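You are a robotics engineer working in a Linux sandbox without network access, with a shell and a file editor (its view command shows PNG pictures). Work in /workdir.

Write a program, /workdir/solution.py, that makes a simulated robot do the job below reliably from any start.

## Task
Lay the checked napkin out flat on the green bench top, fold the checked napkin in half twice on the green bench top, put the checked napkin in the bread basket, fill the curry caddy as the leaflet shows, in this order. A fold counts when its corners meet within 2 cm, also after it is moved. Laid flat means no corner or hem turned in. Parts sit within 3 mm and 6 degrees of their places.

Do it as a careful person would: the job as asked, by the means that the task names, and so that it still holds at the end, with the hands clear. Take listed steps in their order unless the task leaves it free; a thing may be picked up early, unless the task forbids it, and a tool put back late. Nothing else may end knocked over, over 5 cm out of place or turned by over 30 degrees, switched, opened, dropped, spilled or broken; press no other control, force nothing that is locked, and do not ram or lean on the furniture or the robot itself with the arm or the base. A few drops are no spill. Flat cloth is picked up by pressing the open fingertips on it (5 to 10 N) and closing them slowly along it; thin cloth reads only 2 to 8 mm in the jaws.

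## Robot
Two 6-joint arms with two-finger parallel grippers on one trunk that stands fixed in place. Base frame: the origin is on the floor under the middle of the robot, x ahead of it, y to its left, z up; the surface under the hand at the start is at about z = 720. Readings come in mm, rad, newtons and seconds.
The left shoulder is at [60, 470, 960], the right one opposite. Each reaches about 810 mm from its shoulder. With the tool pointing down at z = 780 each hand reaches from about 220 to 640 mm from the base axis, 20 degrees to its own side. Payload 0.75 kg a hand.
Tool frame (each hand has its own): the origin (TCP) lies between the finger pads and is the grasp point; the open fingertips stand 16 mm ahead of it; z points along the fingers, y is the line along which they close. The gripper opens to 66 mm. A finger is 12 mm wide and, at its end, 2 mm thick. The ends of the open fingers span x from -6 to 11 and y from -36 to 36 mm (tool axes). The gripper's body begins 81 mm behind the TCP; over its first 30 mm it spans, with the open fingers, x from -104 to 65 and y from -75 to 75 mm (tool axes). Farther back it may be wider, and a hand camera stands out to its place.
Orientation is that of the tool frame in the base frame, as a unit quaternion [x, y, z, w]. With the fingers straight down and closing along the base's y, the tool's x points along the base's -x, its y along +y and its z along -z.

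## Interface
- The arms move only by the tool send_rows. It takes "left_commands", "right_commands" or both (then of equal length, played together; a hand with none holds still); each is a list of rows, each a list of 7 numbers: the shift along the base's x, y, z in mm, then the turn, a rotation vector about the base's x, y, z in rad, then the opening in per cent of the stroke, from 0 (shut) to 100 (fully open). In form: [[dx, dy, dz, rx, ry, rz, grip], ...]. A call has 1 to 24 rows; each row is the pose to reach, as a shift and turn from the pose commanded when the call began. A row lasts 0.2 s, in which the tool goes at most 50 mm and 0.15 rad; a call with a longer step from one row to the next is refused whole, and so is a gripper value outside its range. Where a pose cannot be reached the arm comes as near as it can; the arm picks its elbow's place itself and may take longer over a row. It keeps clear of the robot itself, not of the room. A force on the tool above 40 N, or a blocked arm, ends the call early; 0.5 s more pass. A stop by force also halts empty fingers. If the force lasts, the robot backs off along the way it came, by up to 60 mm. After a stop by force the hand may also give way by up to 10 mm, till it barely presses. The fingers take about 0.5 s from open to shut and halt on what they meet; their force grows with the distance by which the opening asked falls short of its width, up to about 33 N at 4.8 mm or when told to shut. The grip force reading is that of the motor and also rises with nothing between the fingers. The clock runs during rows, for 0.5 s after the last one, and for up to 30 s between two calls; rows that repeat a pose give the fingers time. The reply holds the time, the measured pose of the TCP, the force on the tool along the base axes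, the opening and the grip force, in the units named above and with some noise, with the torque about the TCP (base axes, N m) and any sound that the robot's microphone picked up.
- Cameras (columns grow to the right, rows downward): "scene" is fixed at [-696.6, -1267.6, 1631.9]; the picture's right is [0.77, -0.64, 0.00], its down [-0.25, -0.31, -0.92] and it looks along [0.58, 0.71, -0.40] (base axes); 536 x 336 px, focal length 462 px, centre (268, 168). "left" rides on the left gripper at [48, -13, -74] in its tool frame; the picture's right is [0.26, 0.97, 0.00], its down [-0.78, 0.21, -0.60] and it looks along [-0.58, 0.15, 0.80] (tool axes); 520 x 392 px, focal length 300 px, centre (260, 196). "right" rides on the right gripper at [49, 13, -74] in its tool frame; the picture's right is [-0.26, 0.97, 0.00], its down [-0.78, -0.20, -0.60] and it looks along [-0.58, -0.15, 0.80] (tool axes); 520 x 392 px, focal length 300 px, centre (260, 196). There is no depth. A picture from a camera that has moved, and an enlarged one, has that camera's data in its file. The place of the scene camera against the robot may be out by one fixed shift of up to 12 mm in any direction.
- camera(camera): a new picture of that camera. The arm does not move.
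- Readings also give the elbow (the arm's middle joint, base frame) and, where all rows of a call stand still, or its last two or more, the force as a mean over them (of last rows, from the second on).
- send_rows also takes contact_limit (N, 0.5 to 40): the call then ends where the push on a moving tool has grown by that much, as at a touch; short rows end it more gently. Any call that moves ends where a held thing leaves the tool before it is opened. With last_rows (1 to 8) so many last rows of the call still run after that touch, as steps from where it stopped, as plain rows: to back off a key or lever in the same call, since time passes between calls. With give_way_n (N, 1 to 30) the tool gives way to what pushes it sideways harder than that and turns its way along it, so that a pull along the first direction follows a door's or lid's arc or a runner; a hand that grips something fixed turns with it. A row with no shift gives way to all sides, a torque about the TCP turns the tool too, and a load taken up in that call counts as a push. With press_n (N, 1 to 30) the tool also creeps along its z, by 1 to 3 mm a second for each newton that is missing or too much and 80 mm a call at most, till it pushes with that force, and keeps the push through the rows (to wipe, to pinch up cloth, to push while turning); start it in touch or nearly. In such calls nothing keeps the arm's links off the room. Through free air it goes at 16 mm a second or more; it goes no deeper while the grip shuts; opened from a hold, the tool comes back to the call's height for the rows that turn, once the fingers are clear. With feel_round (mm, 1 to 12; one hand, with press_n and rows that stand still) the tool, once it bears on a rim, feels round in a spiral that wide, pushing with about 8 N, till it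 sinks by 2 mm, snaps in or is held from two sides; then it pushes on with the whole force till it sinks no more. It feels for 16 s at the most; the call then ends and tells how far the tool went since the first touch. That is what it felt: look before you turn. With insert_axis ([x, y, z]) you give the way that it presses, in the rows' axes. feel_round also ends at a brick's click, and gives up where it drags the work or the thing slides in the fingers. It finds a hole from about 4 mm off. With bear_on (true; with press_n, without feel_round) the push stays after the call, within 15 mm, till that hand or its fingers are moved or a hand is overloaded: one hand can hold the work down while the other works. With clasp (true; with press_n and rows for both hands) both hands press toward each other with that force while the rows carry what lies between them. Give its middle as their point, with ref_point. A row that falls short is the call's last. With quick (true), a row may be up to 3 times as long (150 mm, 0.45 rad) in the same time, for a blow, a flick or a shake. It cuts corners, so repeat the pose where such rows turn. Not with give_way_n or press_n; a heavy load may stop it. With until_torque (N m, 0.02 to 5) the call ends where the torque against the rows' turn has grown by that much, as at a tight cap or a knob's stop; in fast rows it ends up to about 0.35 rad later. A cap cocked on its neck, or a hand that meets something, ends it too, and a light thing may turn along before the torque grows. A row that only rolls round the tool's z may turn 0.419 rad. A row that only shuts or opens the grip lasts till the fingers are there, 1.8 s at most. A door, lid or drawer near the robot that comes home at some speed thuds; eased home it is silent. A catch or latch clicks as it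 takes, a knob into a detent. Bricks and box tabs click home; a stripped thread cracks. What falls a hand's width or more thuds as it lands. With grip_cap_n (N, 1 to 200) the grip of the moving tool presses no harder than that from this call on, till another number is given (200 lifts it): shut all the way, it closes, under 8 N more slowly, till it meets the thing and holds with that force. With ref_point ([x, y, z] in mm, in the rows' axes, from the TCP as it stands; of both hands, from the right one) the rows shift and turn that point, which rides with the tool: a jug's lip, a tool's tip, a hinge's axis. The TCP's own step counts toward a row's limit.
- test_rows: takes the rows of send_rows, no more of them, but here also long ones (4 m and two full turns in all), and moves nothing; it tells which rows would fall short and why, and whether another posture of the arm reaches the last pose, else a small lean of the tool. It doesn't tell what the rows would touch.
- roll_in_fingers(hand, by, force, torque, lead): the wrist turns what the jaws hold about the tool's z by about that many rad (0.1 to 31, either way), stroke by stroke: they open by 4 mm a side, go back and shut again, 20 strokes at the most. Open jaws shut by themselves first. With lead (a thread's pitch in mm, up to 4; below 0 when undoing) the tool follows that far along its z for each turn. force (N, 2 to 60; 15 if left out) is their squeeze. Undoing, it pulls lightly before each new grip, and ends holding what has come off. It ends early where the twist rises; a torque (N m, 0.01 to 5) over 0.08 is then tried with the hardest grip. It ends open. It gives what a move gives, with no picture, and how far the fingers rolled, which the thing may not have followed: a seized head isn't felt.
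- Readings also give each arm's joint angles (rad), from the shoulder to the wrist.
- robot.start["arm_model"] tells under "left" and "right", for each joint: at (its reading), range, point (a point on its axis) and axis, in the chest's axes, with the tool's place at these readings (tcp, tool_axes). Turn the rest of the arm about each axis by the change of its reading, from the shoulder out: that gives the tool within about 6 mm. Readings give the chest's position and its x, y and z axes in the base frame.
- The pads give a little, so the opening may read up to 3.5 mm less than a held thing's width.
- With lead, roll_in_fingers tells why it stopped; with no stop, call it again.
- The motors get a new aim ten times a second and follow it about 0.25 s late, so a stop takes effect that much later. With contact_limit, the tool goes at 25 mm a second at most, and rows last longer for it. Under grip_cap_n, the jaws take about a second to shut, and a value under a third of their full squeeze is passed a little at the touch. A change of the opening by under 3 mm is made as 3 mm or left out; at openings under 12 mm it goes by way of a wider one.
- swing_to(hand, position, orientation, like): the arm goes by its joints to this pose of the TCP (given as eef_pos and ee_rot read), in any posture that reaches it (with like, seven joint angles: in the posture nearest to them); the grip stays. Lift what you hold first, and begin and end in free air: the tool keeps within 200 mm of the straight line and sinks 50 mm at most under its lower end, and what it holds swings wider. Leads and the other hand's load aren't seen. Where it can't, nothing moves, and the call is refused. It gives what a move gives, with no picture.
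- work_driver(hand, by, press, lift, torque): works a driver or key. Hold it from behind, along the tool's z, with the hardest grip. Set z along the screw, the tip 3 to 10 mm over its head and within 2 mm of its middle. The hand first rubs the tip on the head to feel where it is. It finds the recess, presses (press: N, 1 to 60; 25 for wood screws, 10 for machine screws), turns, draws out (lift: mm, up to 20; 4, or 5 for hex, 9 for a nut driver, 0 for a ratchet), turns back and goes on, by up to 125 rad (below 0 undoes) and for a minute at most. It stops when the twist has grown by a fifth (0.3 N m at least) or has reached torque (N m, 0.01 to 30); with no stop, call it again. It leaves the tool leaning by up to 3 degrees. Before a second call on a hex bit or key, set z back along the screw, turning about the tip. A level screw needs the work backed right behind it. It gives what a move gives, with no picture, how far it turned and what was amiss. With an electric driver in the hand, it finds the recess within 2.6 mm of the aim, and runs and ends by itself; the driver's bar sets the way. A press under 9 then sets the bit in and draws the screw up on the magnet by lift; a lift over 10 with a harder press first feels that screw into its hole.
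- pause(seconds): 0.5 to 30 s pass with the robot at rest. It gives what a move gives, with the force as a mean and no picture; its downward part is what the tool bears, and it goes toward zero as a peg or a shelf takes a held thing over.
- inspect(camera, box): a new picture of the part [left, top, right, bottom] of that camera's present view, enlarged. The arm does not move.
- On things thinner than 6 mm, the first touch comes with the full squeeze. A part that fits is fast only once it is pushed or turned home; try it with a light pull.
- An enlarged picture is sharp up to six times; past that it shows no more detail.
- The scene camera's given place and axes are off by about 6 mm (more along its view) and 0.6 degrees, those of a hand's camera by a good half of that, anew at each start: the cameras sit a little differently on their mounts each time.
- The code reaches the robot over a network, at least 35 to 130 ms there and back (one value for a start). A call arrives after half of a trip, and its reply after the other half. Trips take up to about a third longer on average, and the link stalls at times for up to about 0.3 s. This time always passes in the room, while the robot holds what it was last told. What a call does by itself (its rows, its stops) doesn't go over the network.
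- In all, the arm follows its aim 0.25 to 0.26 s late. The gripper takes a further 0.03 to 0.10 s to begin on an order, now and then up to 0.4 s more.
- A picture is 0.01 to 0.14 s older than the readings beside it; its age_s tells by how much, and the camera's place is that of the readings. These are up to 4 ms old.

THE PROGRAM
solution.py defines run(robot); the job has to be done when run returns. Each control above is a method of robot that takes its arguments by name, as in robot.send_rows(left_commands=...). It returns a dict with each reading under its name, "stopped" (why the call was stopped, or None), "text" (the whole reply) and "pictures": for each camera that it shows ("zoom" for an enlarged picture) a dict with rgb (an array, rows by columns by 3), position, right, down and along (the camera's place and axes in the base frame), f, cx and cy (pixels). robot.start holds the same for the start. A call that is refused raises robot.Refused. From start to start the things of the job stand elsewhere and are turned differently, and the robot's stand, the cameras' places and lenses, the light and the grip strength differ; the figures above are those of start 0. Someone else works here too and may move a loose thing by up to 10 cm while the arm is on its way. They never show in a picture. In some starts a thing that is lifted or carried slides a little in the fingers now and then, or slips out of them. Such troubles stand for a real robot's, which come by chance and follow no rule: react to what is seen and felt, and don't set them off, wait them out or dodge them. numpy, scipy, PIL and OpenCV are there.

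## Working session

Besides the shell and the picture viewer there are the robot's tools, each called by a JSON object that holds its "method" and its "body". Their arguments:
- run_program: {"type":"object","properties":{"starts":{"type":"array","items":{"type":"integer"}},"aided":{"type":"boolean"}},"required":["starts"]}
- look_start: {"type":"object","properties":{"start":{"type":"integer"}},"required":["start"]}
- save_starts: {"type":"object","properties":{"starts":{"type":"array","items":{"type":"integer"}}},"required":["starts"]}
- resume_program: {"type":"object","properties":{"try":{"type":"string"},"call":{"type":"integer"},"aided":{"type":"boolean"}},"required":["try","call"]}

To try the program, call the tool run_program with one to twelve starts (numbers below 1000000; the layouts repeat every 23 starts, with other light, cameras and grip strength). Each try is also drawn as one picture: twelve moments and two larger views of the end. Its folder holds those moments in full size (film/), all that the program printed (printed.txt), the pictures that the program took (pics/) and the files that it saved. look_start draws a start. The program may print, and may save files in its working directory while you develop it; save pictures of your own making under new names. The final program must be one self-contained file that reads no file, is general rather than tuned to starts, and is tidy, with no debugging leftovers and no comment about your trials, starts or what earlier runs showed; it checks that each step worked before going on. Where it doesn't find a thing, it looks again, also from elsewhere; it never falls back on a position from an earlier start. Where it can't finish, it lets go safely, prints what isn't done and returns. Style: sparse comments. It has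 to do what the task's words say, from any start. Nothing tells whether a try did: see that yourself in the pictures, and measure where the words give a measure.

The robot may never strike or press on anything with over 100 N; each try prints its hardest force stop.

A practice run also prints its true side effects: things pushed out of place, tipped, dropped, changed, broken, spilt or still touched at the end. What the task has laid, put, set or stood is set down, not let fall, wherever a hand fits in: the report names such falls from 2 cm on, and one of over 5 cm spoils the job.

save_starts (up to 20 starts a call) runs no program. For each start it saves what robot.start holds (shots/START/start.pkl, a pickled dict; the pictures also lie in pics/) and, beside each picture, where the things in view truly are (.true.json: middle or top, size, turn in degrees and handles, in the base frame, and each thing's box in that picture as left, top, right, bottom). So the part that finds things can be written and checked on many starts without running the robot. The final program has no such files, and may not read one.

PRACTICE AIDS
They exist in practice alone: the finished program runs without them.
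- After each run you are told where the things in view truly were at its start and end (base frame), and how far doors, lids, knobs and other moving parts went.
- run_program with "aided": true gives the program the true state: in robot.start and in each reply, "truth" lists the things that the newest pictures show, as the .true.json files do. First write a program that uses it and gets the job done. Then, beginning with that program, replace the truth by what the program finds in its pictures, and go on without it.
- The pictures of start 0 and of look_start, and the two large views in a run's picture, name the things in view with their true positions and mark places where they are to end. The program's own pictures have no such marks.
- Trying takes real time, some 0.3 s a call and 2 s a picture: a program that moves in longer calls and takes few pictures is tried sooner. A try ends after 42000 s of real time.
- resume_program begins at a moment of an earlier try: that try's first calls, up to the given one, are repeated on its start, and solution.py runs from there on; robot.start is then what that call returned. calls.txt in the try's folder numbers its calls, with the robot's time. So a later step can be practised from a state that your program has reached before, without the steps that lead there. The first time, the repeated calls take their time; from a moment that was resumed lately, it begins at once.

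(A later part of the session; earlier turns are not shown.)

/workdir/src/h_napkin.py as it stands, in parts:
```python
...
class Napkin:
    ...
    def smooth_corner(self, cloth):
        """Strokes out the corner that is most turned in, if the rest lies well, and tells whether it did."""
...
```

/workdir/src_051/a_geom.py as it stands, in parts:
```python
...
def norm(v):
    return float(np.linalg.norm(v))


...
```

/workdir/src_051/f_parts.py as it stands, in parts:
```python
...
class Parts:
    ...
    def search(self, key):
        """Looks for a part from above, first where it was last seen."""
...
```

{"method": "run_program", "body": {"starts": [2,3,7,10,11,14,15,16,17,19,20,22], "aided": true}}

```text
start 2: the program ran to its end; ended at 820 s after 664 calls; force stops 0; side effects: roti napkin is still touched; picture: runs/052_start2/film.png
truly, at the start (base frame, mm): checked napkin middle [413.0, 53.0, 741.0], its own corners [[310.0, 75.0, 721.0], [386.0, 5.0, 720.0], [525.0, 5.0, 721.0], [408.0, 103.0, 734.0]], 21% lying open; green bench top top [540.0, 113.0, 720.0], turned -90.0 degrees; roti basket top [484.0, -252.0, 724.0], turned -122.0 degrees; curry caddy middle [513.0, 512.0, 732.0], turned -1.0 degrees; yellow dhal pot middle [266.0, 585.0, 741.0], turned 102.0 degrees; yellow pot lid middle [543.0, 352.0, 732.0], turned -40.0 degrees; red curry pot middle [372.0, 245.0, 741.0], turned -47.0 degrees; red pot lid middle [266.0, 352.0, 732.0], turned 79.0 degrees; green chutney pot middle [330.0, 497.0, 741.0], turned 140.0 degrees; green pot lid middle [243.0, 464.0, 732.0], turned -87.0 degrees; bread basket middle [484.0, -252.0, 737.0], turned -122.0 degrees
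truly, at the end (base frame, mm): checked napkin middle [415.0, 33.0, 722.0], its own corners [[571.0, 201.0, 720.0], [307.0, 191.0, 725.0], [313.0, -129.0, 724.0], [578.0, -130.0, 721.0]], 88% lying open; green bench top top [540.0, 113.0, 720.0], turned -90.0 degrees; curry caddy middle [513.0, 512.0, 732.0], turned -1.0 degrees; yellow dhal pot middle [266.0, 585.0, 741.0], turned 102.0 degrees; yellow pot lid middle [543.0, 352.0, 732.0], turned -40.0 degrees; red curry pot middle [334.0, 294.0, 741.0], turned -44.0 degrees; red pot lid middle [266.0, 352.0, 732.0], turned 79.0 degrees; green chutney pot middle [330.0, 497.0, 741.0], turned 140.0 degrees; green pot lid middle [243.0, 464.0, 732.0], turned -87.0 degrees; bread basket middle [431.0, -372.0, 737.0], turned -90.0 degrees; leaflet middle [771.0, 406.0, 853.0], turned -89.0 degrees
EXCEPTION

start 3: the program ran to its end; ended at 820 s after 633 calls; force stops 0; side effects: roti napkin is still touched; picture: runs/052_start3/film.png
truly, at the start (base frame, mm): checked napkin middle [385.0, 3.0, 742.0], its own corners [[296.0, 25.0, 723.0], [348.0, -69.0, 721.0], [495.0, -57.0, 721.0], [352.0, 89.0, 721.0]], 22% lying open; green bench top top [540.0, 63.0, 720.0], turned -90.0 degrees; roti basket top [477.0, -330.0, 724.0], turned -125.0 degrees; curry caddy middle [522.0, 393.0, 732.0], turned 159.0 degrees; yellow dhal pot middle [313.0, 364.0, 741.0], turned -73.0 degrees; yellow pot lid middle [245.0, 219.0, 732.0], turned 65.0 degrees; red curry pot middle [337.0, 211.0, 741.0], turned -99.0 degrees; red pot lid middle [245.0, 440.0, 732.0], turned 0.0 degrees; green chutney pot middle [433.0, 548.0, 741.0], turned -120.0 degrees; green pot lid middle [314.0, 539.0, 732.0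], turned 134.0 degrees; leaflet middle [770.0, 332.0, 853.0], turned -90.0 degrees
truly, at the end (base frame, mm): checked napkin middle [436.0, 42.0, 723.0], its own corners [[259.0, -103.0, 721.0], [304.0, 216.0, 730.0], [595.0, 183.0, 721.0], [575.0, -115.0, 728.0]], 87% lying open; green bench top top [540.0, 63.0, 720.0], turned -90.0 degrees; roti basket top [426.0, -391.0, 724.0], turned -90.0 degrees; curry caddy middle [522.0, 393.0, 732.0], turned 159.0 degrees; yellow dhal pot middle [313.0, 364.0, 741.0], turned -73.0 degrees; yellow pot lid middle [338.0, 451.0, 732.0], turned 9.0 degrees; red curry pot middle [386.0, 318.0, 741.0], turned -86.0 degrees; red pot lid middle [245.0, 440.0, 732.0], turned 0.0 degrees; green chutney pot middle [433.0, 548.0, 741.0], turned -120.0 degrees; green pot lid middle [314.0, 539.0, 732.0], turned 134.0 degrees; leaflet middle [770.0, 332.0, 853.0], turned -90.0 degrees; bread basket middle [426.0, -391.0, 737.0], turned -90.0 degrees
truly, parts that move: desk fan vanes turns from 0 (shut) to 180 (open) degrees: 0 at the start, 0 to 0 on the way, 0 at the end
EXCEPTION

start 7: the program ran to its end; ended at 822 s after 610 calls; force stops 0; side effects: roti napkin is still touched; picture: runs/052_start7/film.png
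truly, at the start (base frame, mm): checked napkin middle [382.0, 44.0, 746.0], its own corners [[304.0, 88.0, 721.0], [358.0, -7.0, 721.0], [472.0, 5.0, 721.0], [349.0, 89.0, 729.0]], 18% lying open; green bench top top [540.0, 63.0, 720.0], turned -90.0 degrees; roti basket top [369.0, -233.0, 724.0], turned -68.0 degrees; curry caddy middle [571.0, 270.0, 732.0], turned 78.0 degrees; yellow dhal pot middle [389.0, 407.0, 741.0], turned -100.0 degrees; yellow pot lid middle [293.0, 161.0, 732.0], turned -43.0 degrees; red curry pot middle [383.0, 233.0, 741.0], turned -50.0 degrees; red pot lid middle [243.0, 469.0, 732.0], turned -17.0 degrees; green chutney pot middle [322.0, 558.0, 741.0], turned -45.0 degrees; green pot lid middle [243.0, 301.0, 732.0], turned -52.0 degrees; bread basket middle [369.0, -233.0, 737.0], turned -68.0 degrees; leaflet middle [762.0, 353.0, 853.0], turned -87.0 degrees
truly, at the end (base frame, mm): 
EXCEPTION

start 10: the program ran to its end; ended at 821 s after 607 calls; force stops 1, the hardest at 44 N; side effects: none; picture: runs/052_start10/film.png
truly, at the start (base frame, mm): checked napkin middle [444.0, 55.0, 739.0], its own corners [[378.0, 92.0, 725.0], [399.0, -36.0, 721.0], [522.0, -16.0, 721.0], [476.0, 213.0, 738.0]], 26% lying open; green bench top top [590.0, 63.0, 720.0], turned -90.0 degrees; roti basket top [521.0, -205.0, 724.0], turned -56.0 degrees; curry caddy middle [507.0, 327.0, 732.0], turned -92.0 degrees; yellow dhal pot middle [356.0, 362.0, 741.0], turned -79.0 degrees; yellow pot lid middle [280.0, 109.0, 732.0], turned 7.0 degrees; red curry pot middle [387.0, 446.0, 741.0], turned -147.0 degrees; red pot lid middle [385.0, 225.0, 732.0], turned 159.0 degrees; green chutney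 pot middle [311.0, 576.0, 741.0], turned -25.0 degrees; green pot lid middle [485.0, 525.0, 732.0], turned -61.0 degrees; bread basket middle [521.0, -205.0, 737.0], turned -56.0 degrees
truly, at the end (base frame, mm): checked napkin middle [475.0, -10.0, 726.0], its own corners [[431.0, -182.0, 721.0], [460.0, 110.0, 722.0], [381.0, 123.0, 721.0], [424.0, -169.0, 721.0]], 42% lying open; green bench top top [590.0, 63.0, 720.0], turned -90.0 degrees; roti basket top [427.0, -323.0, 724.0], turned -90.0 degrees; curry caddy middle [506.0, 328.0, 732.0], turned -92.0 degrees; yellow dhal pot middle [356.0, 362.0, 741.0], turned -79.0 degrees; yellow pot lid middle [304.0, 282.0, 732.0], turned 5.0 degrees; red curry pot middle [387.0, 446.0, 741.0], turned -147.0 degrees; red pot lid middle [306.0, 475.0, 732.0], turned -162.0 degrees; green chutney pot middle [311.0, 576.0, 741.0], turned -25.0 degrees; green pot lid middle [485.0, 525.0, 732.0], turned -61.0 degrees; bread basket middle [427.0, -323.0, 737.0], turned -90.0 degrees; leaflet middle [735.0, 288.0, 853.0], turned -93.0 degrees
EXCEPTION

start 11: the program ran to its end; ended at 822 s after 622 calls; force stops 0; side effects: none; picture: runs/052_start11/film.png
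truly, at the start (base frame, mm): checked napkin middle [441.0, 77.0, 740.0], its own corners [[355.0, 129.0, 721.0], [367.0, 1.0, 723.0], [521.0, -20.0, 721.0], [516.0, 198.0, 721.0]], 27% lying open; green bench top top [540.0, 63.0, 720.0], turned -90.0 degrees; roti basket top [445.0, -289.0, 724.0], turned -78.0 degrees; curry caddy middle [565.0, 319.0, 732.0], turned 59.0 degrees; yellow dhal pot middle [393.0, 512.0, 741.0], turned 108.0 degrees; yellow pot lid middle [251.0, 254.0, 732.0], turned -99.0 degrees; red curry pot middle [362.0, 237.0, 741.0], turned -79.0 degrees; red pot lid middle [256.0, 578.0, 732.0], turned 130.0 degrees; green chutney pot middle [379.0, 373.0, 741.0], turned 36.0 degrees; green pot lid middle [240.0, 426.0, 732.0], turned -177.0 degrees; bread basket middle [445.0, -289.0, 737.0], turned -78.0 degrees
truly, at the end (base frame, mm): checked napkin middle [439.0, -367.0, 735.0], its own corners [[350.0, -315.0, 767.0], [357.0, -315.0, 763.0], [353.0, -315.0, 761.0], [394.0, -317.0, 771.0]], 22% lying open; green bench top top [540.0, 63.0, 720.0], turned -90.0 degrees; roti basket top [448.0, -420.0, 724.0], turned -89.0 degrees; curry caddy middle [565.0, 319.0, 732.0], turned 59.0 degrees; yellow dhal pot middle [393.0, 512.0, 741.0], turned 108.0 degrees; yellow pot lid middle [251.0, 254.0, 732.0], turned -99.0 degrees; red curry pot middle [344.0, 292.0, 741.0], turned -97.0 degrees; red pot lid middle [256.0, 578.0, 732.0], turned 130.0 degrees; green chutney pot middle [379.0, 373.0, 741.0], turned 36.0 degrees; green pot lid middle [240.0, 426.0, 732.0], turned -177.0 degrees; bread basket middle [448.0, -420.0, 737.0], turned -89.0 degrees; desk fan speed dial middle [539.0, -812.0, 897.0], turned to 0.0 degrees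 (shut 0.0, open 120.0); leaflet middle [775.0, 372.0, 853.0], turned -90.0 degrees; desk fan middle [605.0, -788.0, 1049.0], turned -70.0 degrees
truly, parts that move: desk fan speed dial turns from 0 (shut) to 120 (open) degrees: 0 at the start, 0 to 0 on the way, 0 at the end
EXCEPTION

start 14: the program ran to its end; ended at 824 s after 667 calls; force stops 0; side effects: roti napkin is still touched; picture: runs/052_start14/film.png
truly, at the start (base frame, mm): checked napkin middle [444.0, 84.0, 739.0], its own corners [[344.0, 72.0, 721.0], [437.0, 39.0, 721.0], [572.0, 77.0, 721.0], [441.0, 241.0, 721.0]], 29% lying open; green bench top top [540.0, 113.0, 720.0], turned -90.0 degrees; roti basket top [435.0, -245.0, 724.0], turned -100.0 degrees; curry caddy middle [511.0, 414.0, 732.0], turned -44.0 degrees; yellow dhal pot middle [360.0, 392.0, 741.0], turned -86.0 degrees; yellow pot lid middle [370.0, 599.0, 732.0], turned -108.0 degrees; red curry pot middle [330.0, 315.0, 741.0], turned -3.0 degrees; red pot lid middle [269.0, 491.0, 732.0], turned -103.0 degrees; green chutney pot middle [275.0, 409.0, 741.0], turned 31.0 degrees; green pot lid middle [240.0, 595.0, 732.0], turned 179.0 degrees; bread basket middle [435.0, -245.0, 737.0], turned -100.0 degrees
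truly, at the end (base frame, mm): checked napkin middle [492.0, 5.0, 728.0], its own corners [[390.0, -42.0, 721.0], [469.0, -81.0, 721.0], [457.0, -82.0, 728.0], [460.0, -81.0, 724.0]], 23% lying open; green bench top top [540.0, 113.0, 720.0], turned -90.0 degrees; roti basket top [431.0, -314.0, 724.0], turned -91.0 degrees; curry caddy middle [511.0, 414.0, 732.0], turned -44.0 degrees; yellow dhal pot middle [360.0, 392.0, 741.0], turned -86.0 degrees; yellow pot lid middle [370.0, 599.0, 732.0], turned -108.0 degrees; red curry pot middle [330.0, 315.0, 741.0], turned -3.0 degrees; red pot lid middle [269.0, 491.0, 732.0], turned -103.0 degrees; green chutney pot middle [275.0, 409.0, 741.0], turned 31.0 degrees; green pot lid middle [240.0, 595.0, 732.0], turned 179.0 degrees; bread basket middle [431.0, -314.0, 737.0], turned -91.0 degrees; leaflet middle [737.0, 393.0, 853.0], turned -91.0 degrees
EXCEPTION

start 15: the program ran to its end; ended at 822 s after 561 calls; force stops 0; side effects: none; picture: runs/052_start15/film.png
truly, at the start (base frame, mm): checked napkin middle [417.0, 25.0, 741.0], its own corners [[340.0, 77.0, 728.0], [377.0, -19.0, 721.0], [483.0, -56.0, 721.0], [509.0, 160.0, 721.0]], 30% lying open; green bench top top [590.0, 63.0, 720.0], turned -90.0 degrees; roti basket top [391.0, -292.0, 724.0], turned -92.0 degrees; curry caddy middle [578.0, 435.0, 732.0], turned 117.0 degrees; yellow dhal pot middle [316.0, 308.0, 741.0], turned -170.0 degrees; yellow pot lid middle [408.0, 411.0, 732.0], turned 48.0 degrees; red curry pot middle [395.0, 321.0, 741.0], turned -175.0 degrees; red pot lid middle [295.0, 389.0, 732.0], turned -112.0 degrees; green chutney pot middle [429.0, 516.0, 741.0], turned -70.0 degrees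; green pot lid middle [315.0, 481.0, 732.0], turned 115.0 degrees; bread basket middle [391.0, -292.0, 737.0], turned -92.0 degrees
truly, at the end (base frame, mm): checked napkin middle [443.0, -15.0, 721.0], its own corners [[284.0, -186.0, 721.0], [274.0, 141.0, 721.0], [604.0, 155.0, 721.0], [588.0, -161.0, 721.0]], 99% lying open; green bench top top [590.0, 63.0, 720.0], turned -90.0 degrees; roti basket top [392.0, -313.0, 724.0], turned -91.0 degrees; curry caddy middle [578.0, 435.0, 732.0], turned 117.0 degrees; yellow dhal pot middle [316.0, 308.0, 741.0], turned -170.0 degrees; yellow pot lid middle [408.0, 411.0, 732.0], turned 48.0 degrees; red curry pot middle [395.0, 321.0, 741.0], turned -175.0 degrees; red pot lid middle [295.0, 389.0, 732.0], turned -112.0 degrees; green chutney pot middle [429.0, 516.0, 741.0], turned -70.0 degrees; green pot lid middle [315.0, 481.0, 732.0], turned 115.0 degrees; bread basket middle [392.0, -313.0, 737.0], turned -91.0 degrees; leaflet middle [787.0, 370.0, 853.0], turned -94.0 degrees
truly, parts that move: desk fan speed dial turns from 0 (shut) to 120 (open) degrees: 0 at the start, 0 to 0 on the way, 0 at the end
EXCEPTION

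start 16: the program ran to its end; ended at 821 s after 610 calls; force stops 0; side effects: roti napkin is still touched; picture: runs/052_start16/film.png
truly, at the start (base frame, mm): checked napkin middle [477.0, 113.0, 741.0], its own corners [[371.0, 119.0, 721.0], [460.0, 41.0, 721.0], [589.0, 85.0, 721.0], [442.0, 146.0, 749.0]], 21% lying open; green bench top top [590.0, 63.0, 720.0], turned -90.0 degrees; roti basket top [384.0, -219.0, 724.0], turned -87.0 degrees; curry caddy middle [553.0, 450.0, 732.0], turned 70.0 degrees; yellow dhal pot middle [383.0, 503.0, 741.0], turned 89.0 degrees; yellow pot lid middle [294.0, 193.0, 732.0], turned -153.0 degrees; red curry pot middle [468.0, 244.0, 741.0], turned 28.0 degrees; red pot lid middle [284.0, 468.0, 732.0], turned -31.0 degrees; green chutney pot middle [417.0, 400.0, 741.0], turned 51.0 degrees; green pot lid middle [326.0, 353.0, 732.0], turned -74.0 degrees; bread basket middle [384.0, -219.0, 737.0], turned -87.0 degrees; leaflet middle [763.0, 362.0, 853.0], turned -90.0 degrees
truly, at the end (base frame, mm): checked napkin middle [461.0, 21.0, 1003.0], its own corners [[459.0, 183.0, 916.0], [471.0, -137.0, 935.0], [450.0, -135.0, 940.0], [457.0, 190.0, 959.0]], 12% lying open; green bench top top [590.0, 63.0, 720.0], turned -90.0 degrees; roti basket top [385.0, -310.0, 724.0], turned -90.0 degrees; curry caddy middle [553.0, 450.0, 732.0], turned 70.0 degrees; yellow dhal pot middle [383.0, 503.0, 741.0], turned 89.0 degrees; yellow pot lid middle [562.0, 287.0, 732.0], turned -155.0 degrees; red curry pot middle [463.0, 273.0, 741.0], turned 30.0 degrees; red pot lid middle [284.0, 468.0, 732.0], turned -31.0 degrees; green chutney pot middle [417.0, 400.0, 741.0], turned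 51.0 degrees; green pot lid middle [326.0, 353.0, 732.0], turned -74.0 degrees; bread basket middle [385.0, -310.0, 737.0], turned -90.0 degrees; leaflet middle [763.0, 362.0, 853.0], turned -90.0 degrees
truly, parts that move: desk fan speed dial turns from 0 (shut) to 120 (open) degrees: 0 at the start, 0 to 0 on the way, 0 at the end
EXCEPTION

start 17: the program ran to its end; ended at 820 s after 590 calls; force stops 0; side effects: roti napkin is still touched; picture: runs/052_start17/film.png
truly, at the start (base frame, mm): checked napkin middle [428.0, 78.0, 739.0], its own corners [[343.0, 131.0, 721.0], [391.0, 30.0, 721.0], [508.0, 20.0, 721.0], [462.0, 233.0, 721.0]], 28% lying open; green bench top top [590.0, 63.0, 720.0], turned -90.0 degrees; roti basket top [422.0, -222.0, 724.0], turned -116.0 degrees; curry caddy middle [499.0, 390.0, 732.0], turned 105.0 degrees; yellow dhal pot middle [395.0, 368.0, 741.0], turned -89.0 degrees; yellow pot lid middle [321.0, 182.0, 732.0], turned 9.0 degrees; red curry pot middle [316.0, 362.0, 741.0], turned 99.0 degrees; red pot lid middle [361.0, 532.0, 732.0], turned -143.0 degrees; green chutney pot middle [392.0, 447.0, 741.0], turned -83.0 degrees; green pot lid middle [305.0, 446.0, 732.0], turned 104.0 degrees; bread basket middle [422.0, -222.0, 737.0], turned -116.0 degrees; leaflet middle [734.0, 331.0, 853.0], turned -84.0 degrees
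truly, at the end (base frame, mm): checked napkin middle [408.0, 19.0, 722.0], its own corners [[244.0, -137.0, 722.0], [262.0, 191.0, 721.0], [529.0, 174.0, 721.0], [543.0, -142.0, 721.0]], 87% lying open; green bench top top [590.0, 63.0, 720.0], turned -90.0 degrees; roti basket top [420.0, -313.0, 724.0], turned -92.0 degrees; curry caddy middle [499.0, 390.0, 732.0], turned 105.0 degrees; yellow dhal pot middle [395.0, 368.0, 741.0], turned -89.0 degrees; yellow pot lid middle [438.0, 543.0, 732.0], turned -36.0 degrees; red curry pot middle [316.0, 362.0, 741.0], turned 99.0 degrees; red pot lid middle [361.0, 532.0, 732.0], turned -143.0 degrees; green chutney pot middle [392.0, 447.0, 741.0], turned -83.0 degrees; green pot lid middle [305.0, 446.0, 732.0], turned 104.0 degrees; bread basket middle [420.0, -313.0, 737.0], turned -92.0 degrees; leaflet middle [734.0, 331.0, 853.0], turned -84.0 degrees
truly, parts that move: desk fan speed dial turns from 0 (shut) to 120 (open) degrees: 0 at the start, 0 to 0 on the way, 0 at the end
EXCEPTION

start 19: the program ran to its end; ended at 822 s after 611 calls; force stops 0; side effects: none; picture: runs/052_start19/film.png
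truly, at the start (base frame, mm): checked napkin middle [398.0, 19.0, 739.0], its own corners [[322.0, 75.0, 722.0], [355.0, -36.0, 721.0], [494.0, -34.0, 721.0], [452.0, 151.0, 721.0]], 27% lying open; green bench top top [590.0, 63.0, 720.0], turned -90.0 degrees; roti basket top [471.0, -312.0, 724.0], turned -96.0 degrees; curry caddy middle [563.0, 338.0, 732.0], turned -142.0 degrees; yellow dhal pot middle [376.0, 440.0, 741.0], turned -97.0 degrees; yellow pot lid middle [290.0, 514.0, 732.0], turned 95.0 degrees; red curry pot middle [371.0, 572.0, 741.0], turned 58.0 degrees; red pot lid middle [492.0, 532.0, 732.0], turned -15.0 degrees; green chutney pot middle [296.0, 390.0, 741.0], turned -19.0 degrees; green pot lid middle [360.0, 160.0, 732.0], turned 96.0 degrees
truly, at the end (base frame, mm): checked napkin middle [415.0, 48.0, 727.0], its own corners [[242.0, 75.0, 721.0], [318.0, 32.0, 721.0], [577.0, 5.0, 721.0], [574.0, 57.0, 721.0]], 34% lying open; green bench top top [590.0, 63.0, 720.0], turned -90.0 degrees; roti basket top [438.0, -309.0, 724.0], turned -92.0 degrees; curry caddy middle [563.0, 338.0, 732.0], turned -142.0 degrees; yellow dhal pot middle [376.0, 440.0, 741.0], turned -97.0 degrees; yellow pot lid middle [290.0, 514.0, 732.0], turned 95.0 degrees; red curry pot middle [371.0, 572.0, 741.0], turned 58.0 degrees; red pot lid middle [492.0, 532.0, 732.0], turned -15.0 degrees; green chutney pot middle [296.0, 390.0, 741.0], turned -19.0 degrees; green pot lid middle [313.0, 282.0, 732.0], turned 105.0 degrees; bread basket middle [438.0, -309.0, 737.0], turned -92.0 degrees
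truly, parts that move: desk fan speed dial turns from 0 (shut) to 120 (open) degrees: 0 at the start, 0 to 0 on the way, 0 at the end
EXCEPTION

start 20: the program ran to its end; ended at 822 s after 565 calls; force stops 1, the hardest at 47 N; side effects: none; picture: runs/052_start20/film.png
truly, at the start (base frame, mm): checked napkin middle [358.0, 21.0, 743.0], its own corners [[264.0, 54.0, 730.0], [312.0, -70.0, 721.0], [444.0, -46.0, 721.0], [341.0, 103.0, 722.0]], 22% lying open; green bench top top [540.0, 63.0, 720.0], turned -90.0 degrees; roti basket top [452.0, -231.0, 724.0], turned -106.0 degrees; curry caddy middle [542.0, 438.0, 732.0], turned 50.0 degrees; yellow dhal pot middle [278.0, 556.0, 741.0], turned -62.0 degrees; yellow pot lid middle [250.0, 406.0, 732.0], turned -116.0 degrees; red curry pot middle [368.0, 531.0, 741.0], turned -14.0 degrees; red pot lid middle [319.0, 298.0, 732.0], turned 83.0 degrees; green chutney pot middle [316.0, 174.0, 741.0], turned -94.0 degrees; green pot lid middle [460.0, 279.0, 732.0], turned -32.0 degrees; bread basket middle [452.0, -231.0, 737.0], turned -106.0 degrees; leaflet middle [764.0, 380.0, 853.0], turned -87.0 degrees
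truly, at the end (base frame, mm): checked napkin middle [471.0, -7.0, 724.0], its own corners [[580.0, 166.0, 733.0], [613.0, -86.0, 733.0], [342.0, -195.0, 731.0], [338.0, 107.0, 721.0]], 78% lying open; green bench top top [540.0, 63.0, 720.0], turned -90.0 degrees; roti basket top [437.0, -315.0, 724.0], turned -91.0 degrees; curry caddy middle [542.0, 438.0, 732.0], turned 50.0 degrees; yellow dhal pot middle [278.0, 556.0, 741.0], turned -62.0 degrees; yellow pot lid middle [250.0, 406.0, 732.0], turned -116.0 degrees; red pot lid middle [319.0, 298.0, 732.0], turned 83.0 degrees; bread basket middle [437.0, -315.0, 737.0], turned -91.0 degrees
EXCEPTION

start 22: the program ran to its end; ended at 820 s after 616 calls; force stops 0; side effects: roti napkin is still touched; picture: runs/052_start22/film.png
truly, at the start (base frame, mm): checked napkin middle [428.0, 50.0, 740.0], its own corners [[348.0, 107.0, 721.0], [389.0, 1.0, 721.0], [487.0, -31.0, 721.0], [532.0, 152.0, 746.0]], 26% lying open; green bench top top [590.0, 63.0, 720.0], turned -90.0 degrees; roti basket top [434.0, -269.0, 724.0], turned -64.0 degrees; curry caddy middle [612.0, 336.0, 732.0], turned 63.0 degrees; yellow dhal pot middle [353.0, 403.0, 741.0], turned -74.0 degrees; yellow pot lid middle [290.0, 171.0, 732.0], turned -102.0 degrees; red curry pot middle [378.0, 242.0, 741.0], turned -101.0 degrees; red pot lid middle [404.0, 571.0, 732.0], turned -51.0 degrees; green chutney pot middle [475.0, 250.0, 741.0], turned 160.0 degrees; green pot lid middle [314.0, 527.0, 732.0], turned 61.0 degrees; bread basket middle [434.0, -269.0, 737.0], turned -64.0 degrees
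truly, at the end (base frame, mm): checked napkin middle [376.0, -63.0, 729.0], its own corners [[317.0, 23.0, 721.0], [299.0, -137.0, 735.0], [582.0, -73.0, 723.0], [274.0, -113.0, 741.0]], 30% lying open; green bench top top [590.0, 63.0, 720.0], turned -90.0 degrees; roti basket top [430.0, -313.0, 724.0], turned -89.0 degrees; curry caddy middle [612.0, 336.0, 732.0], turned 63.0 degrees; yellow dhal pot middle [353.0, 403.0, 741.0], turned -74.0 degrees; yellow pot lid middle [424.0, 319.0, 732.0], turned -71.0 degrees; red curry pot middle [341.0, 297.0, 741.0], turned -98.0 degrees; red pot lid middle [404.0, 571.0, 732.0], turned -51.0 degrees; green chutney pot middle [475.0, 250.0, 741.0], turned 160.0 degrees; green pot lid middle [314.0, 527.0, 732.0], turned 61.0 degrees; bread basket middle [430.0, -313.0, 737.0], turned -89.0 degrees
EXCEPTION
```

```bash
cd /workdir; cat > tools/seq.py <<'E'
import re,glob,sys,numpy as np
for d in sorted(glob.glob('runs/%s_start*'%sys.argv[1])):
    L=open(d+'/log.txt').read().split('\n'); out=[]
    for i,l in enumerate(L):
        m=re.match(r' *look #\d+-(\d+) t=(\d+).*Cloth\(([\d.]+)\)',l)
        if m:
            a=float(m[3])
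            if a>0.94 and L[i+1].startswith('NAP'):
                C=np.array(eval(re.search(r'(\[\[.*\]\])',L[i+1])[1]),float); b=re.search(r'bite ([\d.]+)',L[i+2])[1]
                s=[np.linalg.norm(C[k]-C[k-1])+np.linalg.norm(C[k]-C[k-3])+np.linalg.norm(C[k]-C[k-2]) for k in range(4)]; k=int(np.argmin(s))
                out.append('%.2f[b%s c%d %d z%d]'%(a,b[:2],k,s[k]-1127,C[k,2]))
            else: out.append('%.2f'%a)
        elif re.match(r' *lay #',l): out.append('L'+('+' if '_ 1.00' in l else '-'))
        elif re.match(r' *smooth_corner.*True',l): out.append('SM')
        elif re.match(r' *save #',l): out.append('SLIP')
        elif l.startswith('MID'): out.append('<%s>'%' '.join(l.split()[3:5]))
        elif l.startswith('QUAD fling'): out.append('D'+re.search(r'D (\d+)',l)[1])
        elif re.match(r' *(first_fold|second_fold|stow|is_stowed) #',l): out.append(l.split()[0][:4].upper()+'@'+re.search(r't=(\d+)',l)[1]+('!' if l.endswith('True') else ''))
        elif re.match(r'STOWED|DONE|END|\w*(Error|Failed)',l): out.append(l[:60])
    print(d[9:],' '.join(out))
E
python3 tools/seq.py 052
```

```text
start10 0.26 0.26 L- 0.40 L+ 0.87 L- 0.98[b12 c1 -40 z6] <1.9 1.9> FIRS@268 0.50 SECO@285 0.51 <2.5 2.5> D25 SECO@324 0.27 L+ 0.28 L- 0.29 L+ 0.39 L- 0.46 L+ 0.84 L- 1.01[b8. c1 -14 z9] <1.8 1.9> FIRS@666 0.55 SLIP 0.51 L+ 0.48 SLIP END t=821 real 6569
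start11 0.26 0.26 L- 0.55 L+ 0.90 L- 1.02[b9. c1 -1 z1] <1.9 1.9> FIRS@260 0.52 SECO@278 0.52 <2.8 3.6> SECO@328 0.51 <2.8 3.0> SECO@389 0.51 SLIP 0.47 L- 0.35 L+ 0.38 L- 0.77 L+ 1.00[b15 c1 -30 z1] SM 1.01[b9. c1 -10 z1] <1.8 1.9> FIRS@708 0.52 SECO@725 0.51 <2.4 2.2> D40 SECO@765 0.27 STOW@784 0.27 STOW@809! IS_S@811 0.20 END t=822 real 6377
start14 0.29 L- 0.58 L+ 0.76 L- 1.01[b9. c1 -15 z9] <1.7 1.7> FIRS@221 0.51 SECO@237 0.51 <2.3 2.9> SECO@287 0.52 SLIP 0.49 SLIP 0.48 L+ 0.33 SLIP 0.32 L+ 0.37 L+ 0.56 L- 1.01[b8. c3 -1 z1] <1.7 1.7> FIRS@638 0.52 SECO@654 0.52 <2.3 2.3> D39 SECO@695 0.28 L+ 0.23 SLIP 0.25 END t=824 real 6819
start15 0.30 SLIP 0.31 L- 0.44 L+ 0.73 L- 0.86 L- 0.97[b36 c1 -131 z0] SM 0.93 L+ 1.02[b14 c1 -29 z12] <1.8 1.8> FIRS@401 0.52 SECO@418 0.52 <2.0 3.2> SECO@481 0.50 <2.5 2.7> D31 SECO@528 0.27 L- 0.38 L- 0.47 L+ 0.97[b27 c1 -113 z1] SM 1.01[b20 c3 -76 z18] L+ 0.81 L- 0.99[b21 c3 -86 z1] SM 1.02[b20 c3 -69 z1] END t=822 real 6526
start16 0.21 0.25 0.25 L+ 0.56 SLIP 0.54 L- 0.94 SM 0.96[b14 c0 -60 z1] L+ 0.95[b22 c2 -62 z1] L- 0.98[b23 c0 -18 z1] SM 0.95[b9. c0 -27 z-10] 0.96[b9. c0 -27 z-10] SLIP 0.95[b17 c1 -64 z1] L- 0.81 L+ 1.03[b8. c2 11 z1] <1.8 1.4> FIRS@599 0.52 SECO@616 0.52 <10.1 2.9> SECO@659 0.50 <9.7 4.3> SECO@712 0.50 L- 0.38 L+ END t=821 real 6229
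start17 0.27 0.27 L- 0.39 L+ 0.52 SLIP 0.55 SLIP 0.56 L- 0.75 L- 0.77 L+ 0.98[b27 c1 -114 z13] SM 0.97[b33 c1 -117 z9] 0.80 L- 0.94 L+ 1.01[b19 c1 -61 z15] SM 0.97[b17 c1 -51 z14] 0.83 L- 1.00[b17 c1 -74 z14] SM 0.87 0.87 L- 0.94 SM 0.96[b16 c3 -82 z-46] L- 0.76 L+ END t=820 real 5921
start19 0.26 0.26 L- 0.50 L+ 0.83 L- 0.98[b44 c1 -130 z1] SM 0.97[b50 c1 -153 z1] SLIP 0.98[b46 c1 -139 z1] SLIP 0.97[b46 c1 -156 z1] L- 0.44 L+ 0.57 L- 0.88 L+ 1.02[b16 c1 -51 z1] SM 1.01[b17 c1 -48 z1] L+ 0.85 L- 1.01[b8. c1 -36 z12] <1.8 1.9> FIRS@665 0.53 SECO@682 0.53 <2.4 2.4> D27 SECO@722 0.27 L+ 0.22 L- END t=822 real 6252
start2 0.21 0.21 L- 0.47 L+ 0.98[b9. c1 -47 z9] L- 0.93 L+ 0.94 L- 0.98[b12 c1 -36 z11] SM 1.00[b10 c1 -25 z11] <1.8 1.8> FIRS@343 0.52 SECO@359 0.52 <3.9 2.4> SECO@399 0.51 <2.7 2.7> D17 SECO@433 0.27 STOW@463 0.27 STOW@486! IS_S@488 0.22 L- 0.41 L+ 0.73 L- 0.99[b26 c3 -102 z1] SM 1.00[b19 c3 -66 z1] SLIP 0.97[b17 c3 -77 z1] L+ 0.76 L- 1.00[b17 c1 -59 z1] SM 1.01[b16 c1 -51 z1] L- 0.90 END t=820 real 6072
start20 0.23 0.23 L- 0.32 L+ 0.85 L- 0.71 L- 0.66 L- SLIP 0.32 L- 0.38 L+ 0.48 L- 0.47 L+ 0.36 L+ 0.40 L+ 0.37 L- 0.28 L- 0.42 L+ 0.80 END t=821 real 7059
start22 0.26 0.26 L+ 0.91 SLIP 0.85 L- 0.73 0.68 L+ 1.02[b14 c1 -20 z12] <1.8 1.8> FIRS@309 0.53 SECO@326 0.52 <3.9 2.3> SECO@374 0.50 <3.9 2.8> SECO@424 0.48 <3.9 3.5> SECO@471 0.49 <2.5 5.5> SECO@522 0.47 SLIP 0.48 SLIP 0.48 L- 0.45 L+ 0.38 L+ 0.27 L+ 0.29 END t=820 real 6313
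start3 0.22 0.22 L- 0.41 L+ 0.43 L- 0.47 L+ 0.42 L- 0.76 L+ 0.54 SLIP 0.51 L- 0.64 L+ 1.00[b12 c3 -50 z20] <1.9 1.9> FIRS@555 0.52 SECO@571 0.52 <2.3 2.7> D5 SECO@607 0.27 STOW@624 0.26 STOW@648! IS_S@651 0.23 L- 0.37 L- 0.70 0.70 L+ END t=820 real 6094
start7 0.18 0.18 L+ 0.44 L- 0.27 L- 0.44 L+ 0.71 L- 1.01[b9. c3 -171 z68] <1.8 1.8> FIRS@367 0.52 SECO@384 0.52 <4.8 1.6> SECO@439 0.51 <1.9 2.9> SECO@497 0.49 <3.8 11.1> SECO@541 0.48 L+ 0.49 L- 0.49 L+ 0.53 L- 0.49 L- 0.39 END t=822 real 6778
```

```bash
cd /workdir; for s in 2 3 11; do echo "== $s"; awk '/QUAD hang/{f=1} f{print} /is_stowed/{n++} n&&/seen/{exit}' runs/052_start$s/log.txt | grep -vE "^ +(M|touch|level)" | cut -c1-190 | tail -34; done
```

```text
== 2
QUAD hang       len [-16   1   3  11] lat [ 2  4 -2 -4] z [40 48 39 42] D 27 #346
    landed l [443.8  79.3   4.8] F[-6.  -0.1  2.4] o2.7 r [383.9  -9.3  15.6] F[ 5.7  5.4 -0.7] o2.7
NAP landed #351 [[257, 68, 1], [251, 71, 4], [243, 58, 2], [244, 56, 3]] 0.26 top 23.0 sides [7, 15, 2, 17] diag 17 16
PAIRS landed [257  68   1] d[-6  3  3] 7 | [243  58   2] d[ 1 -2  1] 2 | D [2, 7, 15, 16, 17, 17]
QUAD fling      len [-4  3  2  0] lat [ 8  8 -8 -9] z [1 4 2 3] D 17 #352
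NAP toppled #355 [[258, 67, 1], [252, 71, 4], [244, 57, 2], [245, 55, 3]] 0.27 top 16.0 sides [7, 16, 2, 17] diag 17 17
PAIRS toppled [258  67   1] d[-6  4  3] 8 | [244  57   2] d[ 1 -2  1] 2 | D [2, 7, 16, 17, 17, 17]
 second_fold #328-355 t=433 (Cloth(0.51)) -> None
 look #355-359 t=436 () -> Cloth(0.27)
NAP look #359 [[258, 67, 1], [252, 71, 4], [244, 57, 2], [245, 55, 3]] 0.27 top 16.0 sides [7, 16, 2, 17] diag 17 17
     seen [[236, 58], [379, -45], [480, 99], [344, 208]] box [175.9 184.6] lengths [174.  175.7 175.9 184.6] bite 16.1 D [2, 7, 16, 17, 17, 17]
  find #359-361 t=439 () -> [ 430.9 -311.8    1.5]
   find #367-370 t=451 () -> [ 433.4 -283.3    1.6]
  slide #361-370 t=451 ([ 430.  -279.     1.6] Cloth(0.27)) -> None
  slide #370-377 t=463 ([435.3  61.7] -0.48) -> None
     leans {left:-0.00}
    slid l [431.   61.5  84.4] F[-0.4 -0.5 -1.4] o60.0
 stow #359-377 t=463 (Cloth(0.27)) -> False
 look #377-381 t=467 () -> Cloth(0.27)
NAP look #381 [[354, 130, 1], [354, 138, 3], [339, 136, 1], [338, 134, 2]] 0.27 top 16.0 sides [8, 15, 2, 16] diag 16 16
     seen [[335, 143], [333, -31], [509, -29], [517, 143]] box [174. 184.] lengths [172.2 174.  176.  182. ] bite 14.0 D [2, 8, 15, 16, 16, 16]
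  find #381-383 t=470 () -> [ 432.8 -284.1    1.6]
  scoop #383-386 t=477 () -> None
    scooped r [428.2  -8.    8.9] F[3.9 3.  3.2] o3.3
QUAD scooped    len [-4  3  2 -1] lat [ 7  8 -8 -8] z [1 4 2 3] D 16 #387
NAP toppled #392 [[344, -248, 38], [345, -242, 42], [334, -246, 41], [338, -245, 42]] 0.23 top 50.0 sides [7, 11, 4, 7] diag 10 7
PAIRS toppled [ 344 -248   38] d[1 6 4] 7 | [ 334 -246   41] d[4 1 1] 4 | D [4, 7, 7, 7, 10, 11]
 stow #381-392 t=486 (Cloth(0.27)) -> True
  find #392-394 t=488 () -> [ 432.7 -370.1    1.6]
 is_stowed #392-395 t=488 () -> False
 look #395-401 t=492 () -> Cloth(0.22)
NAP look #401 [[344, -248, 38], [345, -242, 42], [334, -246, 41], [338, -245, 42]] 0.23 top 50.0 sides [7, 11, 4, 7] diag 10 7
     seen [[335, -397], [509, -393], [517, -249], [327, -249]] box [148. 190.] lengths [144.2 148.2 174.  190. ] bite 16.6 D [4, 7, 7, 7, 10, 11]
== 3
QUAD hang       len [ -3 -11  14  -1] lat [-4 -1 -1  6] z [40 47 46 45] D 24 #470
    landed l [448.4  77.2  12.1] F[-2.  -1.1  6. ] o3.0 r [381.5  -7.   12.9] F[1.5 2.  1.6] o2.7
NAP landed #475 [[247, 62, 1], [252, 62, 1], [251, 61, 4], [247, 64, 2]] 0.25 top 24.0 sides [5, 3, 5, 2] diag 5 5
PAIRS landed [247  62   1] d[0 2 1] 2 | [252  62   1] d[-1 -1  3] 3 | D [2, 3, 5, 5, 5, 5]
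QUAD fling      len [ 2 -2 -2  3] lat [-1  1  0  0] z [1 1 4 2] D 5 #476
NAP toppled #479 [[246, 61, 1], [252, 61, 1], [250, 61, 4], [247, 64, 2]] 0.27 top 18.0 sides [6, 3, 4, 3] diag 5 5
PAIRS toppled [246  61   1] d[1 3 1] 3 | [252  61   1] d[-2  0  3] 4 | D [3, 3, 4, 5, 5, 6]
 second_fold #451-479 t=607 (Cloth(0.52)) -> None
 look #479-483 t=610 () -> Cloth(0.27)
NAP look #483 [[246, 61, 1], [252, 61, 1], [250, 61, 4], [247, 64, 2]] 0.27 top 18.0 sides [6, 3, 4, 3] diag 5 5
     seen [[234, 65], [371, -43], [477, 93], [342, 203]] box [174.6 175.1] lengths [171.9 173.7 174.4 174.7] bite 9.8 D [3, 3, 4, 5, 5, 6]
  find #483-485 t=613 () -> [ 433.1 -326.4    1.5]
  slide #485-492 t=624 ([449.9  49.6] -0.48) -> None
     leans {left:-0.00}
    slid l [449.9  51.7  83.6] F[ 1.2 -0.5 -2.1] o60.0
 stow #483-492 t=624 (Cloth(0.27)) -> False
 look #492-496 t=629 () -> Cloth(0.26)
NAP look #496 [[366, 128, 1], [370, 124, 1], [368, 125, 4], [368, 129, 2]] 0.26 top 17.0 sides [5, 3, 4, 2] diag 4 5
     seen [[354, -35], [527, -37], [531, 137], [358, 141]] box [173.9 175.3] lengths [173.1 173.2 173.5 175.3] bite 10.2 D [2, 3, 4, 4, 5, 5]
  find #496-498 t=632 () -> [ 433.  -326.3    1.5]
  scoop #498-501 t=638 () -> None
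    scooped r [445.9 -13.3   8. ] F[3.1 3.1 1.4] o3.4
QUAD scooped    len [ 2 -2 -3  3] lat [-2  2  0  0] z [1 1 4 2] D 6 #502
NAP toppled #507 [[347, -298, 7], [351, -306, 5], [349, -292, 17], [354, -297, 9]] 0.22 top 41.0 sides [9, 18, 10, 7] diag 11 10
PAIRS toppled [ 347 -298    7] d[ 4 -8 -2] 9 | [ 349 -292   17] d[ 5 -5 -8] 11 | D [7, 9, 10, 10, 11, 18]
 stow #496-507 t=648 (Cloth(0.26)) -> True
  find #507-510 t=651 () -> [ 433.3 -416.3    1.6]
 is_stowed #507-511 t=651 () -> False
 look #511-517 t=656 () -> Cloth(0.23)
NAP look #517 [[347, -298, 7], [351, -306, 5], [349, -292, 17], [354, -297, 9]] 0.22 top 41.0 sides [9, 18, 10, 7] diag 11 10
     seen [[339, -431], [513, -433], [525, -283], [339, -283]] box [150. 186.] lengths [148.  150.5 174.  186. ] bite 17.0 D [7, 9, 10, 10, 11, 18]
== 11
QUAD hang       len [ 11 -23   2  11] lat [ -3   5 -10   9] z [40 47 49 35] D 36 #571
    landed l [446.9  78.    9.3] F[-6.8  2.7 10.7] o2.8 r [384.5  -9.5  16.7] F[1.7 2.2 2.4] o2.0
NAP landed #576 [[255, 60, 1], [267, 52, 1], [258, 51, 1], [269, 85, 19]] 0.25 top 29.0 sides [14, 9, 40, 33] diag 9 37
PAIRS landed [255  60   1] d[14 25 18] 34 | [267  52   1] d[-9 -1  0] 9 | D [9, 9, 14, 33, 37, 40]
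QUAD fling      len [ 5 -9 -3  8] lat [ -6  -5 -12  23] z [ 1  1  1 19] D 40 #577
NAP toppled #580 [[256, 61, 1], [268, 53, 1], [259, 52, 1], [270, 86, 20]] 0.27 top 20.0 sides [14, 9, 40, 34] diag 9 38
PAIRS toppled [256  61   1] d[14 25 19] 34 | [268  53   1] d[-9 -1  0] 9 | D [9, 9, 14, 34, 38, 40]
 second_fold #550-580 t=765 (Cloth(0.51)) -> None
 look #580-584 t=768 () -> Cloth(0.27)
NAP look #584 [[256, 61, 1], [268, 53, 1], [259, 52, 1], [270, 86, 20]] 0.27 top 20.0 sides [14, 9, 40, 34] diag 9 38
     seen [[234, 65], [378, -46], [484, 92], [343, 197]] box [173.5 181.3] lengths [171.3 173.5 176.3 181. ] bite 13.9 D [9, 9, 14, 34, 38, 40]
  find #584-586 t=771 () -> [ 435.9 -331.1    1.6]
  slide #586-593 t=784 ([426.2  49.9] -0.44) -> None
     leans {left:-0.00}
    slid l [424.6  52.4  81.3] F[ 0.1 -0.3 -2.2] o60.0
 stow #584-593 t=784 (Cloth(0.27)) -> False
 look #593-597 t=788 () -> Cloth(0.27)
NAP look #597 [[343, 119, 3], [346, 107, 1], [340, 113, 3], [382, 130, 18]] 0.26 top 19.0 sides [12, 8, 47, 43] diag 6 45
     seen [[328, 134], [344, -46], [517, -30], [499, 146]] box [173.9 181. ] lengths [171.6 173.9 176.4 181. ] bite 13.3 D [6, 8, 12, 43, 45, 47]
  find #597-599 t=791 () -> [ 435.9 -331.1    1.6]
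  scoop #599-602 t=798 () -> None
    scooped r [434.5 -15.7   8. ] F[1.5 2.4 4.3] o3.7
QUAD scooped    len [ 1 -8 -2 10] lat [-11  -6 -13  31] z [ 3  1  3 18] D 47 #603
NAP toppled #608 [[350, -315, 47], [357, -315, 43], [353, -315, 41], [394, -317, 51]] 0.22 top 60.0 sides [8, 4, 42, 44] diag 6 37
PAIRS toppled [ 350 -315   47] d[44 -2  4] 44 | [ 357 -315   43] d[-4  0 -2] 4 | D [4, 6, 8, 37, 42, 44]
 stow #597-608 t=809 (Cloth(0.27)) -> True
  find #608-610 t=811 () -> [ 444.9 -415.2    1.6]
 is_stowed #608-611 t=811 () -> False
 look #611-620 t=819 () -> Cloth(0.20)
NAP look #620 [[350, -315, 47], [357, -315, 43], [353, -315, 41], [394, -317, 51]] 0.22 top 60.0 sides [8, 4, 42, 44] diag 6 37
     seen [[340, -332], [356, -466], [527, -450], [528, -316]] box [135.4 188.2] lengths [134.8 135.4 171.7 188.2] bite 15.8 D [4, 6, 8, 37, 42, 44]
```

```bash
cd /workdir; for s in 2 3 7 10 11 14 15 16 19 22; do echo "== $s"; python3 - $s <<'E'
import sys,re
L=open('runs/052_start%s/log.txt'%sys.argv[1]).read().split('\n')
for i,l in enumerate(L):
    if l.startswith('MID half'):
        j=i
        while 'level n' not in L[j]: j-=1
        print(L[j].strip(),'|',*[re.sub(r'want |got |#\d+|BITE ','',x) for x in L[j:i] if x.startswith('BITE')],re.search(r'mv.*',l)[0])
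    if l.startswith(('QUAD hang','QUAD fling')): print('    ',l[:110])
E
done; cat tools/sh.py | head -30
```

```text
== 2
level n 2 0.01 -0.13 | n 3 l 5.0 7.2 o3.9 | r 5.0 8.4 o2.4 |  mv [-17. -16.  28.  29.] #313
level n 1 0.05 0.11 | n 3 l 6.0 7.7 o2.7 | r 6.0 6.4 o2.7 |  mv [-16. -13.  26.  22.] #342
     QUAD hang       len [-16   1   3  11] lat [ 2  4 -2 -4] z [40 48 39 42] D 27 #346
     QUAD fling      len [-4  3  2  0] lat [ 8  8 -8 -9] z [1 4 2 3] D 17 #352
== 3
level n 2 -0.12 0.10 | n 3 l 5.0 7.7 o2.3 | r 5.0 6.7 o2.7 |  mv [-13. -11.  24.  21.] #466
     QUAD hang       len [ -3 -11  14  -1] lat [-4 -1 -1  6] z [40 47 46 45] D 24 #470
     QUAD fling      len [ 2 -2 -2  3] lat [-1  1  0  0] z [1 1 4 2] D 5 #476
== 7
level n 3 -0.24 -0.06 | n 5 l 5.0 8.8 o1.3 | r 5.0 6.4 o1.6 |  n 5 l 5.3 7.1 o1.6 | r 2.9 2.7 o1.6 |  n 5 l 3.6 1.8 o4.8 | r -0.8 0.2 o1.6 |  mv [ -80. -102.  -91. -110.] #336
level n 4 -0.37 -0.20 | n 4 l 6.0 7.3 o1.6 | r 6.0 6.6 o2.9 |  n 5 l 3.8 4.7 o1.6 |  n 3 l 1.2 0.1 o1.9 |  mv [-39. -38.  41.  29.] #379
level n 3 0.12 -0.15 | n 3 l 6.0 9.1 o3.8 | r 6.0 8.2 o11.1 |  mv [-19. -21.  26.  24.] #410
== 10
level n 3 0.02 0.05 | n 3 l 5.0 7.5 o2.5 | r 5.0 6.6 o2.5 |  mv [-33. -18.  24.  40.] #243
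     QUAD hang       len [-9 -7  2 15] lat [-12   5  11  -4] z [53 42 37 61] D 31 #247
     QUAD fling      len [ -7   8  10 -10] lat [-10   9   8  -7] z [1 1 2 2] D 25 #253
== 11
level n 2 -0.12 0.10 | n 4 l 5.0 7.5 o2.8 | r 5.0 6.5 o2.0 |  n 5 r 3.0 3.2 o3.6 |  mv [ 22. -20. -21.  12.] #238
level n 3 -0.05 0.07 | n 3 l 6.0 9.2 o2.8 | r 6.0 8.6 o1.8 |  n 5 r 5.1 7.3 o1.8 |  n 5 r 3.8 2.2 o3.0 |  mv [ 41. -49. -38.  17.] #281
level n 3 -0.17 -0.14 | n 4 l 6.0 6.4 o2.4 | r 6.0 6.3 o2.2 |  mv [ 21. -15. -17.  16.] #567
     QUAD hang       len [ 11 -23   2  11] lat [ -3   5 -10   9] z [40 47 49 35] D 36 #571
     QUAD fling      len [ 5 -9 -3  8] lat [ -6  -5 -12  23] z [ 1  1  1 19] D 40 #577
== 14
level n 1 -0.08 0.12 | n 5 l 5.0 6.3 o2.3 | r 5.0 5.0 o1.7 |  n 5 r 1.5 2.8 o2.9 |  mv [-35. -13.  25.  41.] #220
level n 2 -0.02 0.33 | n 3 l 6.0 8.0 o2.3 | r 6.0 9.5 o2.0 |  n 5 r 6.0 8.3 o2.3 |  mv [-15. -27.  33.  27.] #558
     QUAD hang       len [  0 -13  11   2] lat [ 14   1  -5 -10] z [24 50 57 56] D 40 #562
     QUAD fling      len [21 -8 -6 -7] lat [ 19   0  -9 -10] z [1 1 6 2] D 39 #568
== 15
level n 3 -0.27 -0.03 | n 5 l 5.0 10.3 o1.6 | r 5.0 7.4 o3.2 |  n 5 l 6.8 5.4 o1.6 |  n 2 l 1.9 0.4 o2.0 |  mv [ 38. -41. -36.  37.] #325
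level n 1 0.11 -0.00 | n 3 l 6.0 8.7 o2.5 | r 6.0 8.7 o2.7 |  mv [ 28. -25. -15.  28.] #354
     QUAD hang       len [  9 -14  -3   7] lat [ 0  1  2 -3] z [61 69 35 60] D 35 #358
     QUAD fling      len [-6 -8 19 -5] lat [ 2 -7  8 -3] z [4 1 1 2] D 31 #364
== 16
level n 2 -0.09 -0.03 | n 3 l 5.0 9.1 o10.1 | r 5.0 7.7 o2.9 |  mv [ 24. -13. -15.  25.] #502
level n 3 -0.19 0.06 | n 3 l 6.0 8.0 o9.7 | r 6.0 6.9 o4.3 |  mv [ 37. -25. -25.  34.] #533
== 19
level n 3 -0.13 0.06 | n 4 l 5.0 10.9 o2.4 | r 5.0 7.0 o2.4 |  mv [ 25.  23. -17. -15.] #530
     QUAD hang       len [-2 15 -7 -6] lat [-8 -2  6  5] z [36 63 43 40] D 32 #534
     QUAD fling      len [ 10 -14  -1   5] lat [-5 -6  2  9] z [ 1 15  1  1] D 27 #540
== 22
level n 3 -0.35 0.02 | n 3 l 5.0 7.3 o3.9 | r 5.0 7.5 o2.3 |  mv [ 22.  21. -14. -14.] #286
level n 3 -0.39 -0.11 | n 5 l 6.0 10.2 o3.9 | r 6.0 8.9 o2.8 |  mv [ 26.  25. -19. -21.] #319
level n 3 -0.13 0.09 | n 5 l 6.0 9.1 o3.9 | r 6.0 8.7 o3.5 |  mv [ 16.  15. -19. -17.] #352
level n 1 0.04 0.11 | n 3 l 6.0 8.7 o2.5 | r 6.0 9.8 o5.5 |  mv [ 20.  21. -21. -21.] #381
# sh.py run 'starts' 'regex on "cam tag"' cols w
import sys,re; sys.path.insert(0,'/workdir/tools')
from dev import *
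ims=[];lab=[]
for s in sys.argv[2].split(','):
    d=glob.glob(f'/workdir/runs/{sys.argv[1]}_*start{s}')+glob.glob(f'/workdir/runs/{sys.argv[1]}_*start{s}_*')
    for p in load(d[0]+'/log.pkl'):
        name=f"{p['cam']} {p['tag']}"
        if re.search(sys.argv[3],name):
            ims.append(cv2.resize(bgr(p),(520,392)) if p['cam']!='scene' else bgr(p)); lab.append(f"{s} {name} #{p['n']}")
print(len(ims)); mont(ims,'/workdir/view/a.png',int(sys.argv[4]),int(sys.argv[5]),lab)
```

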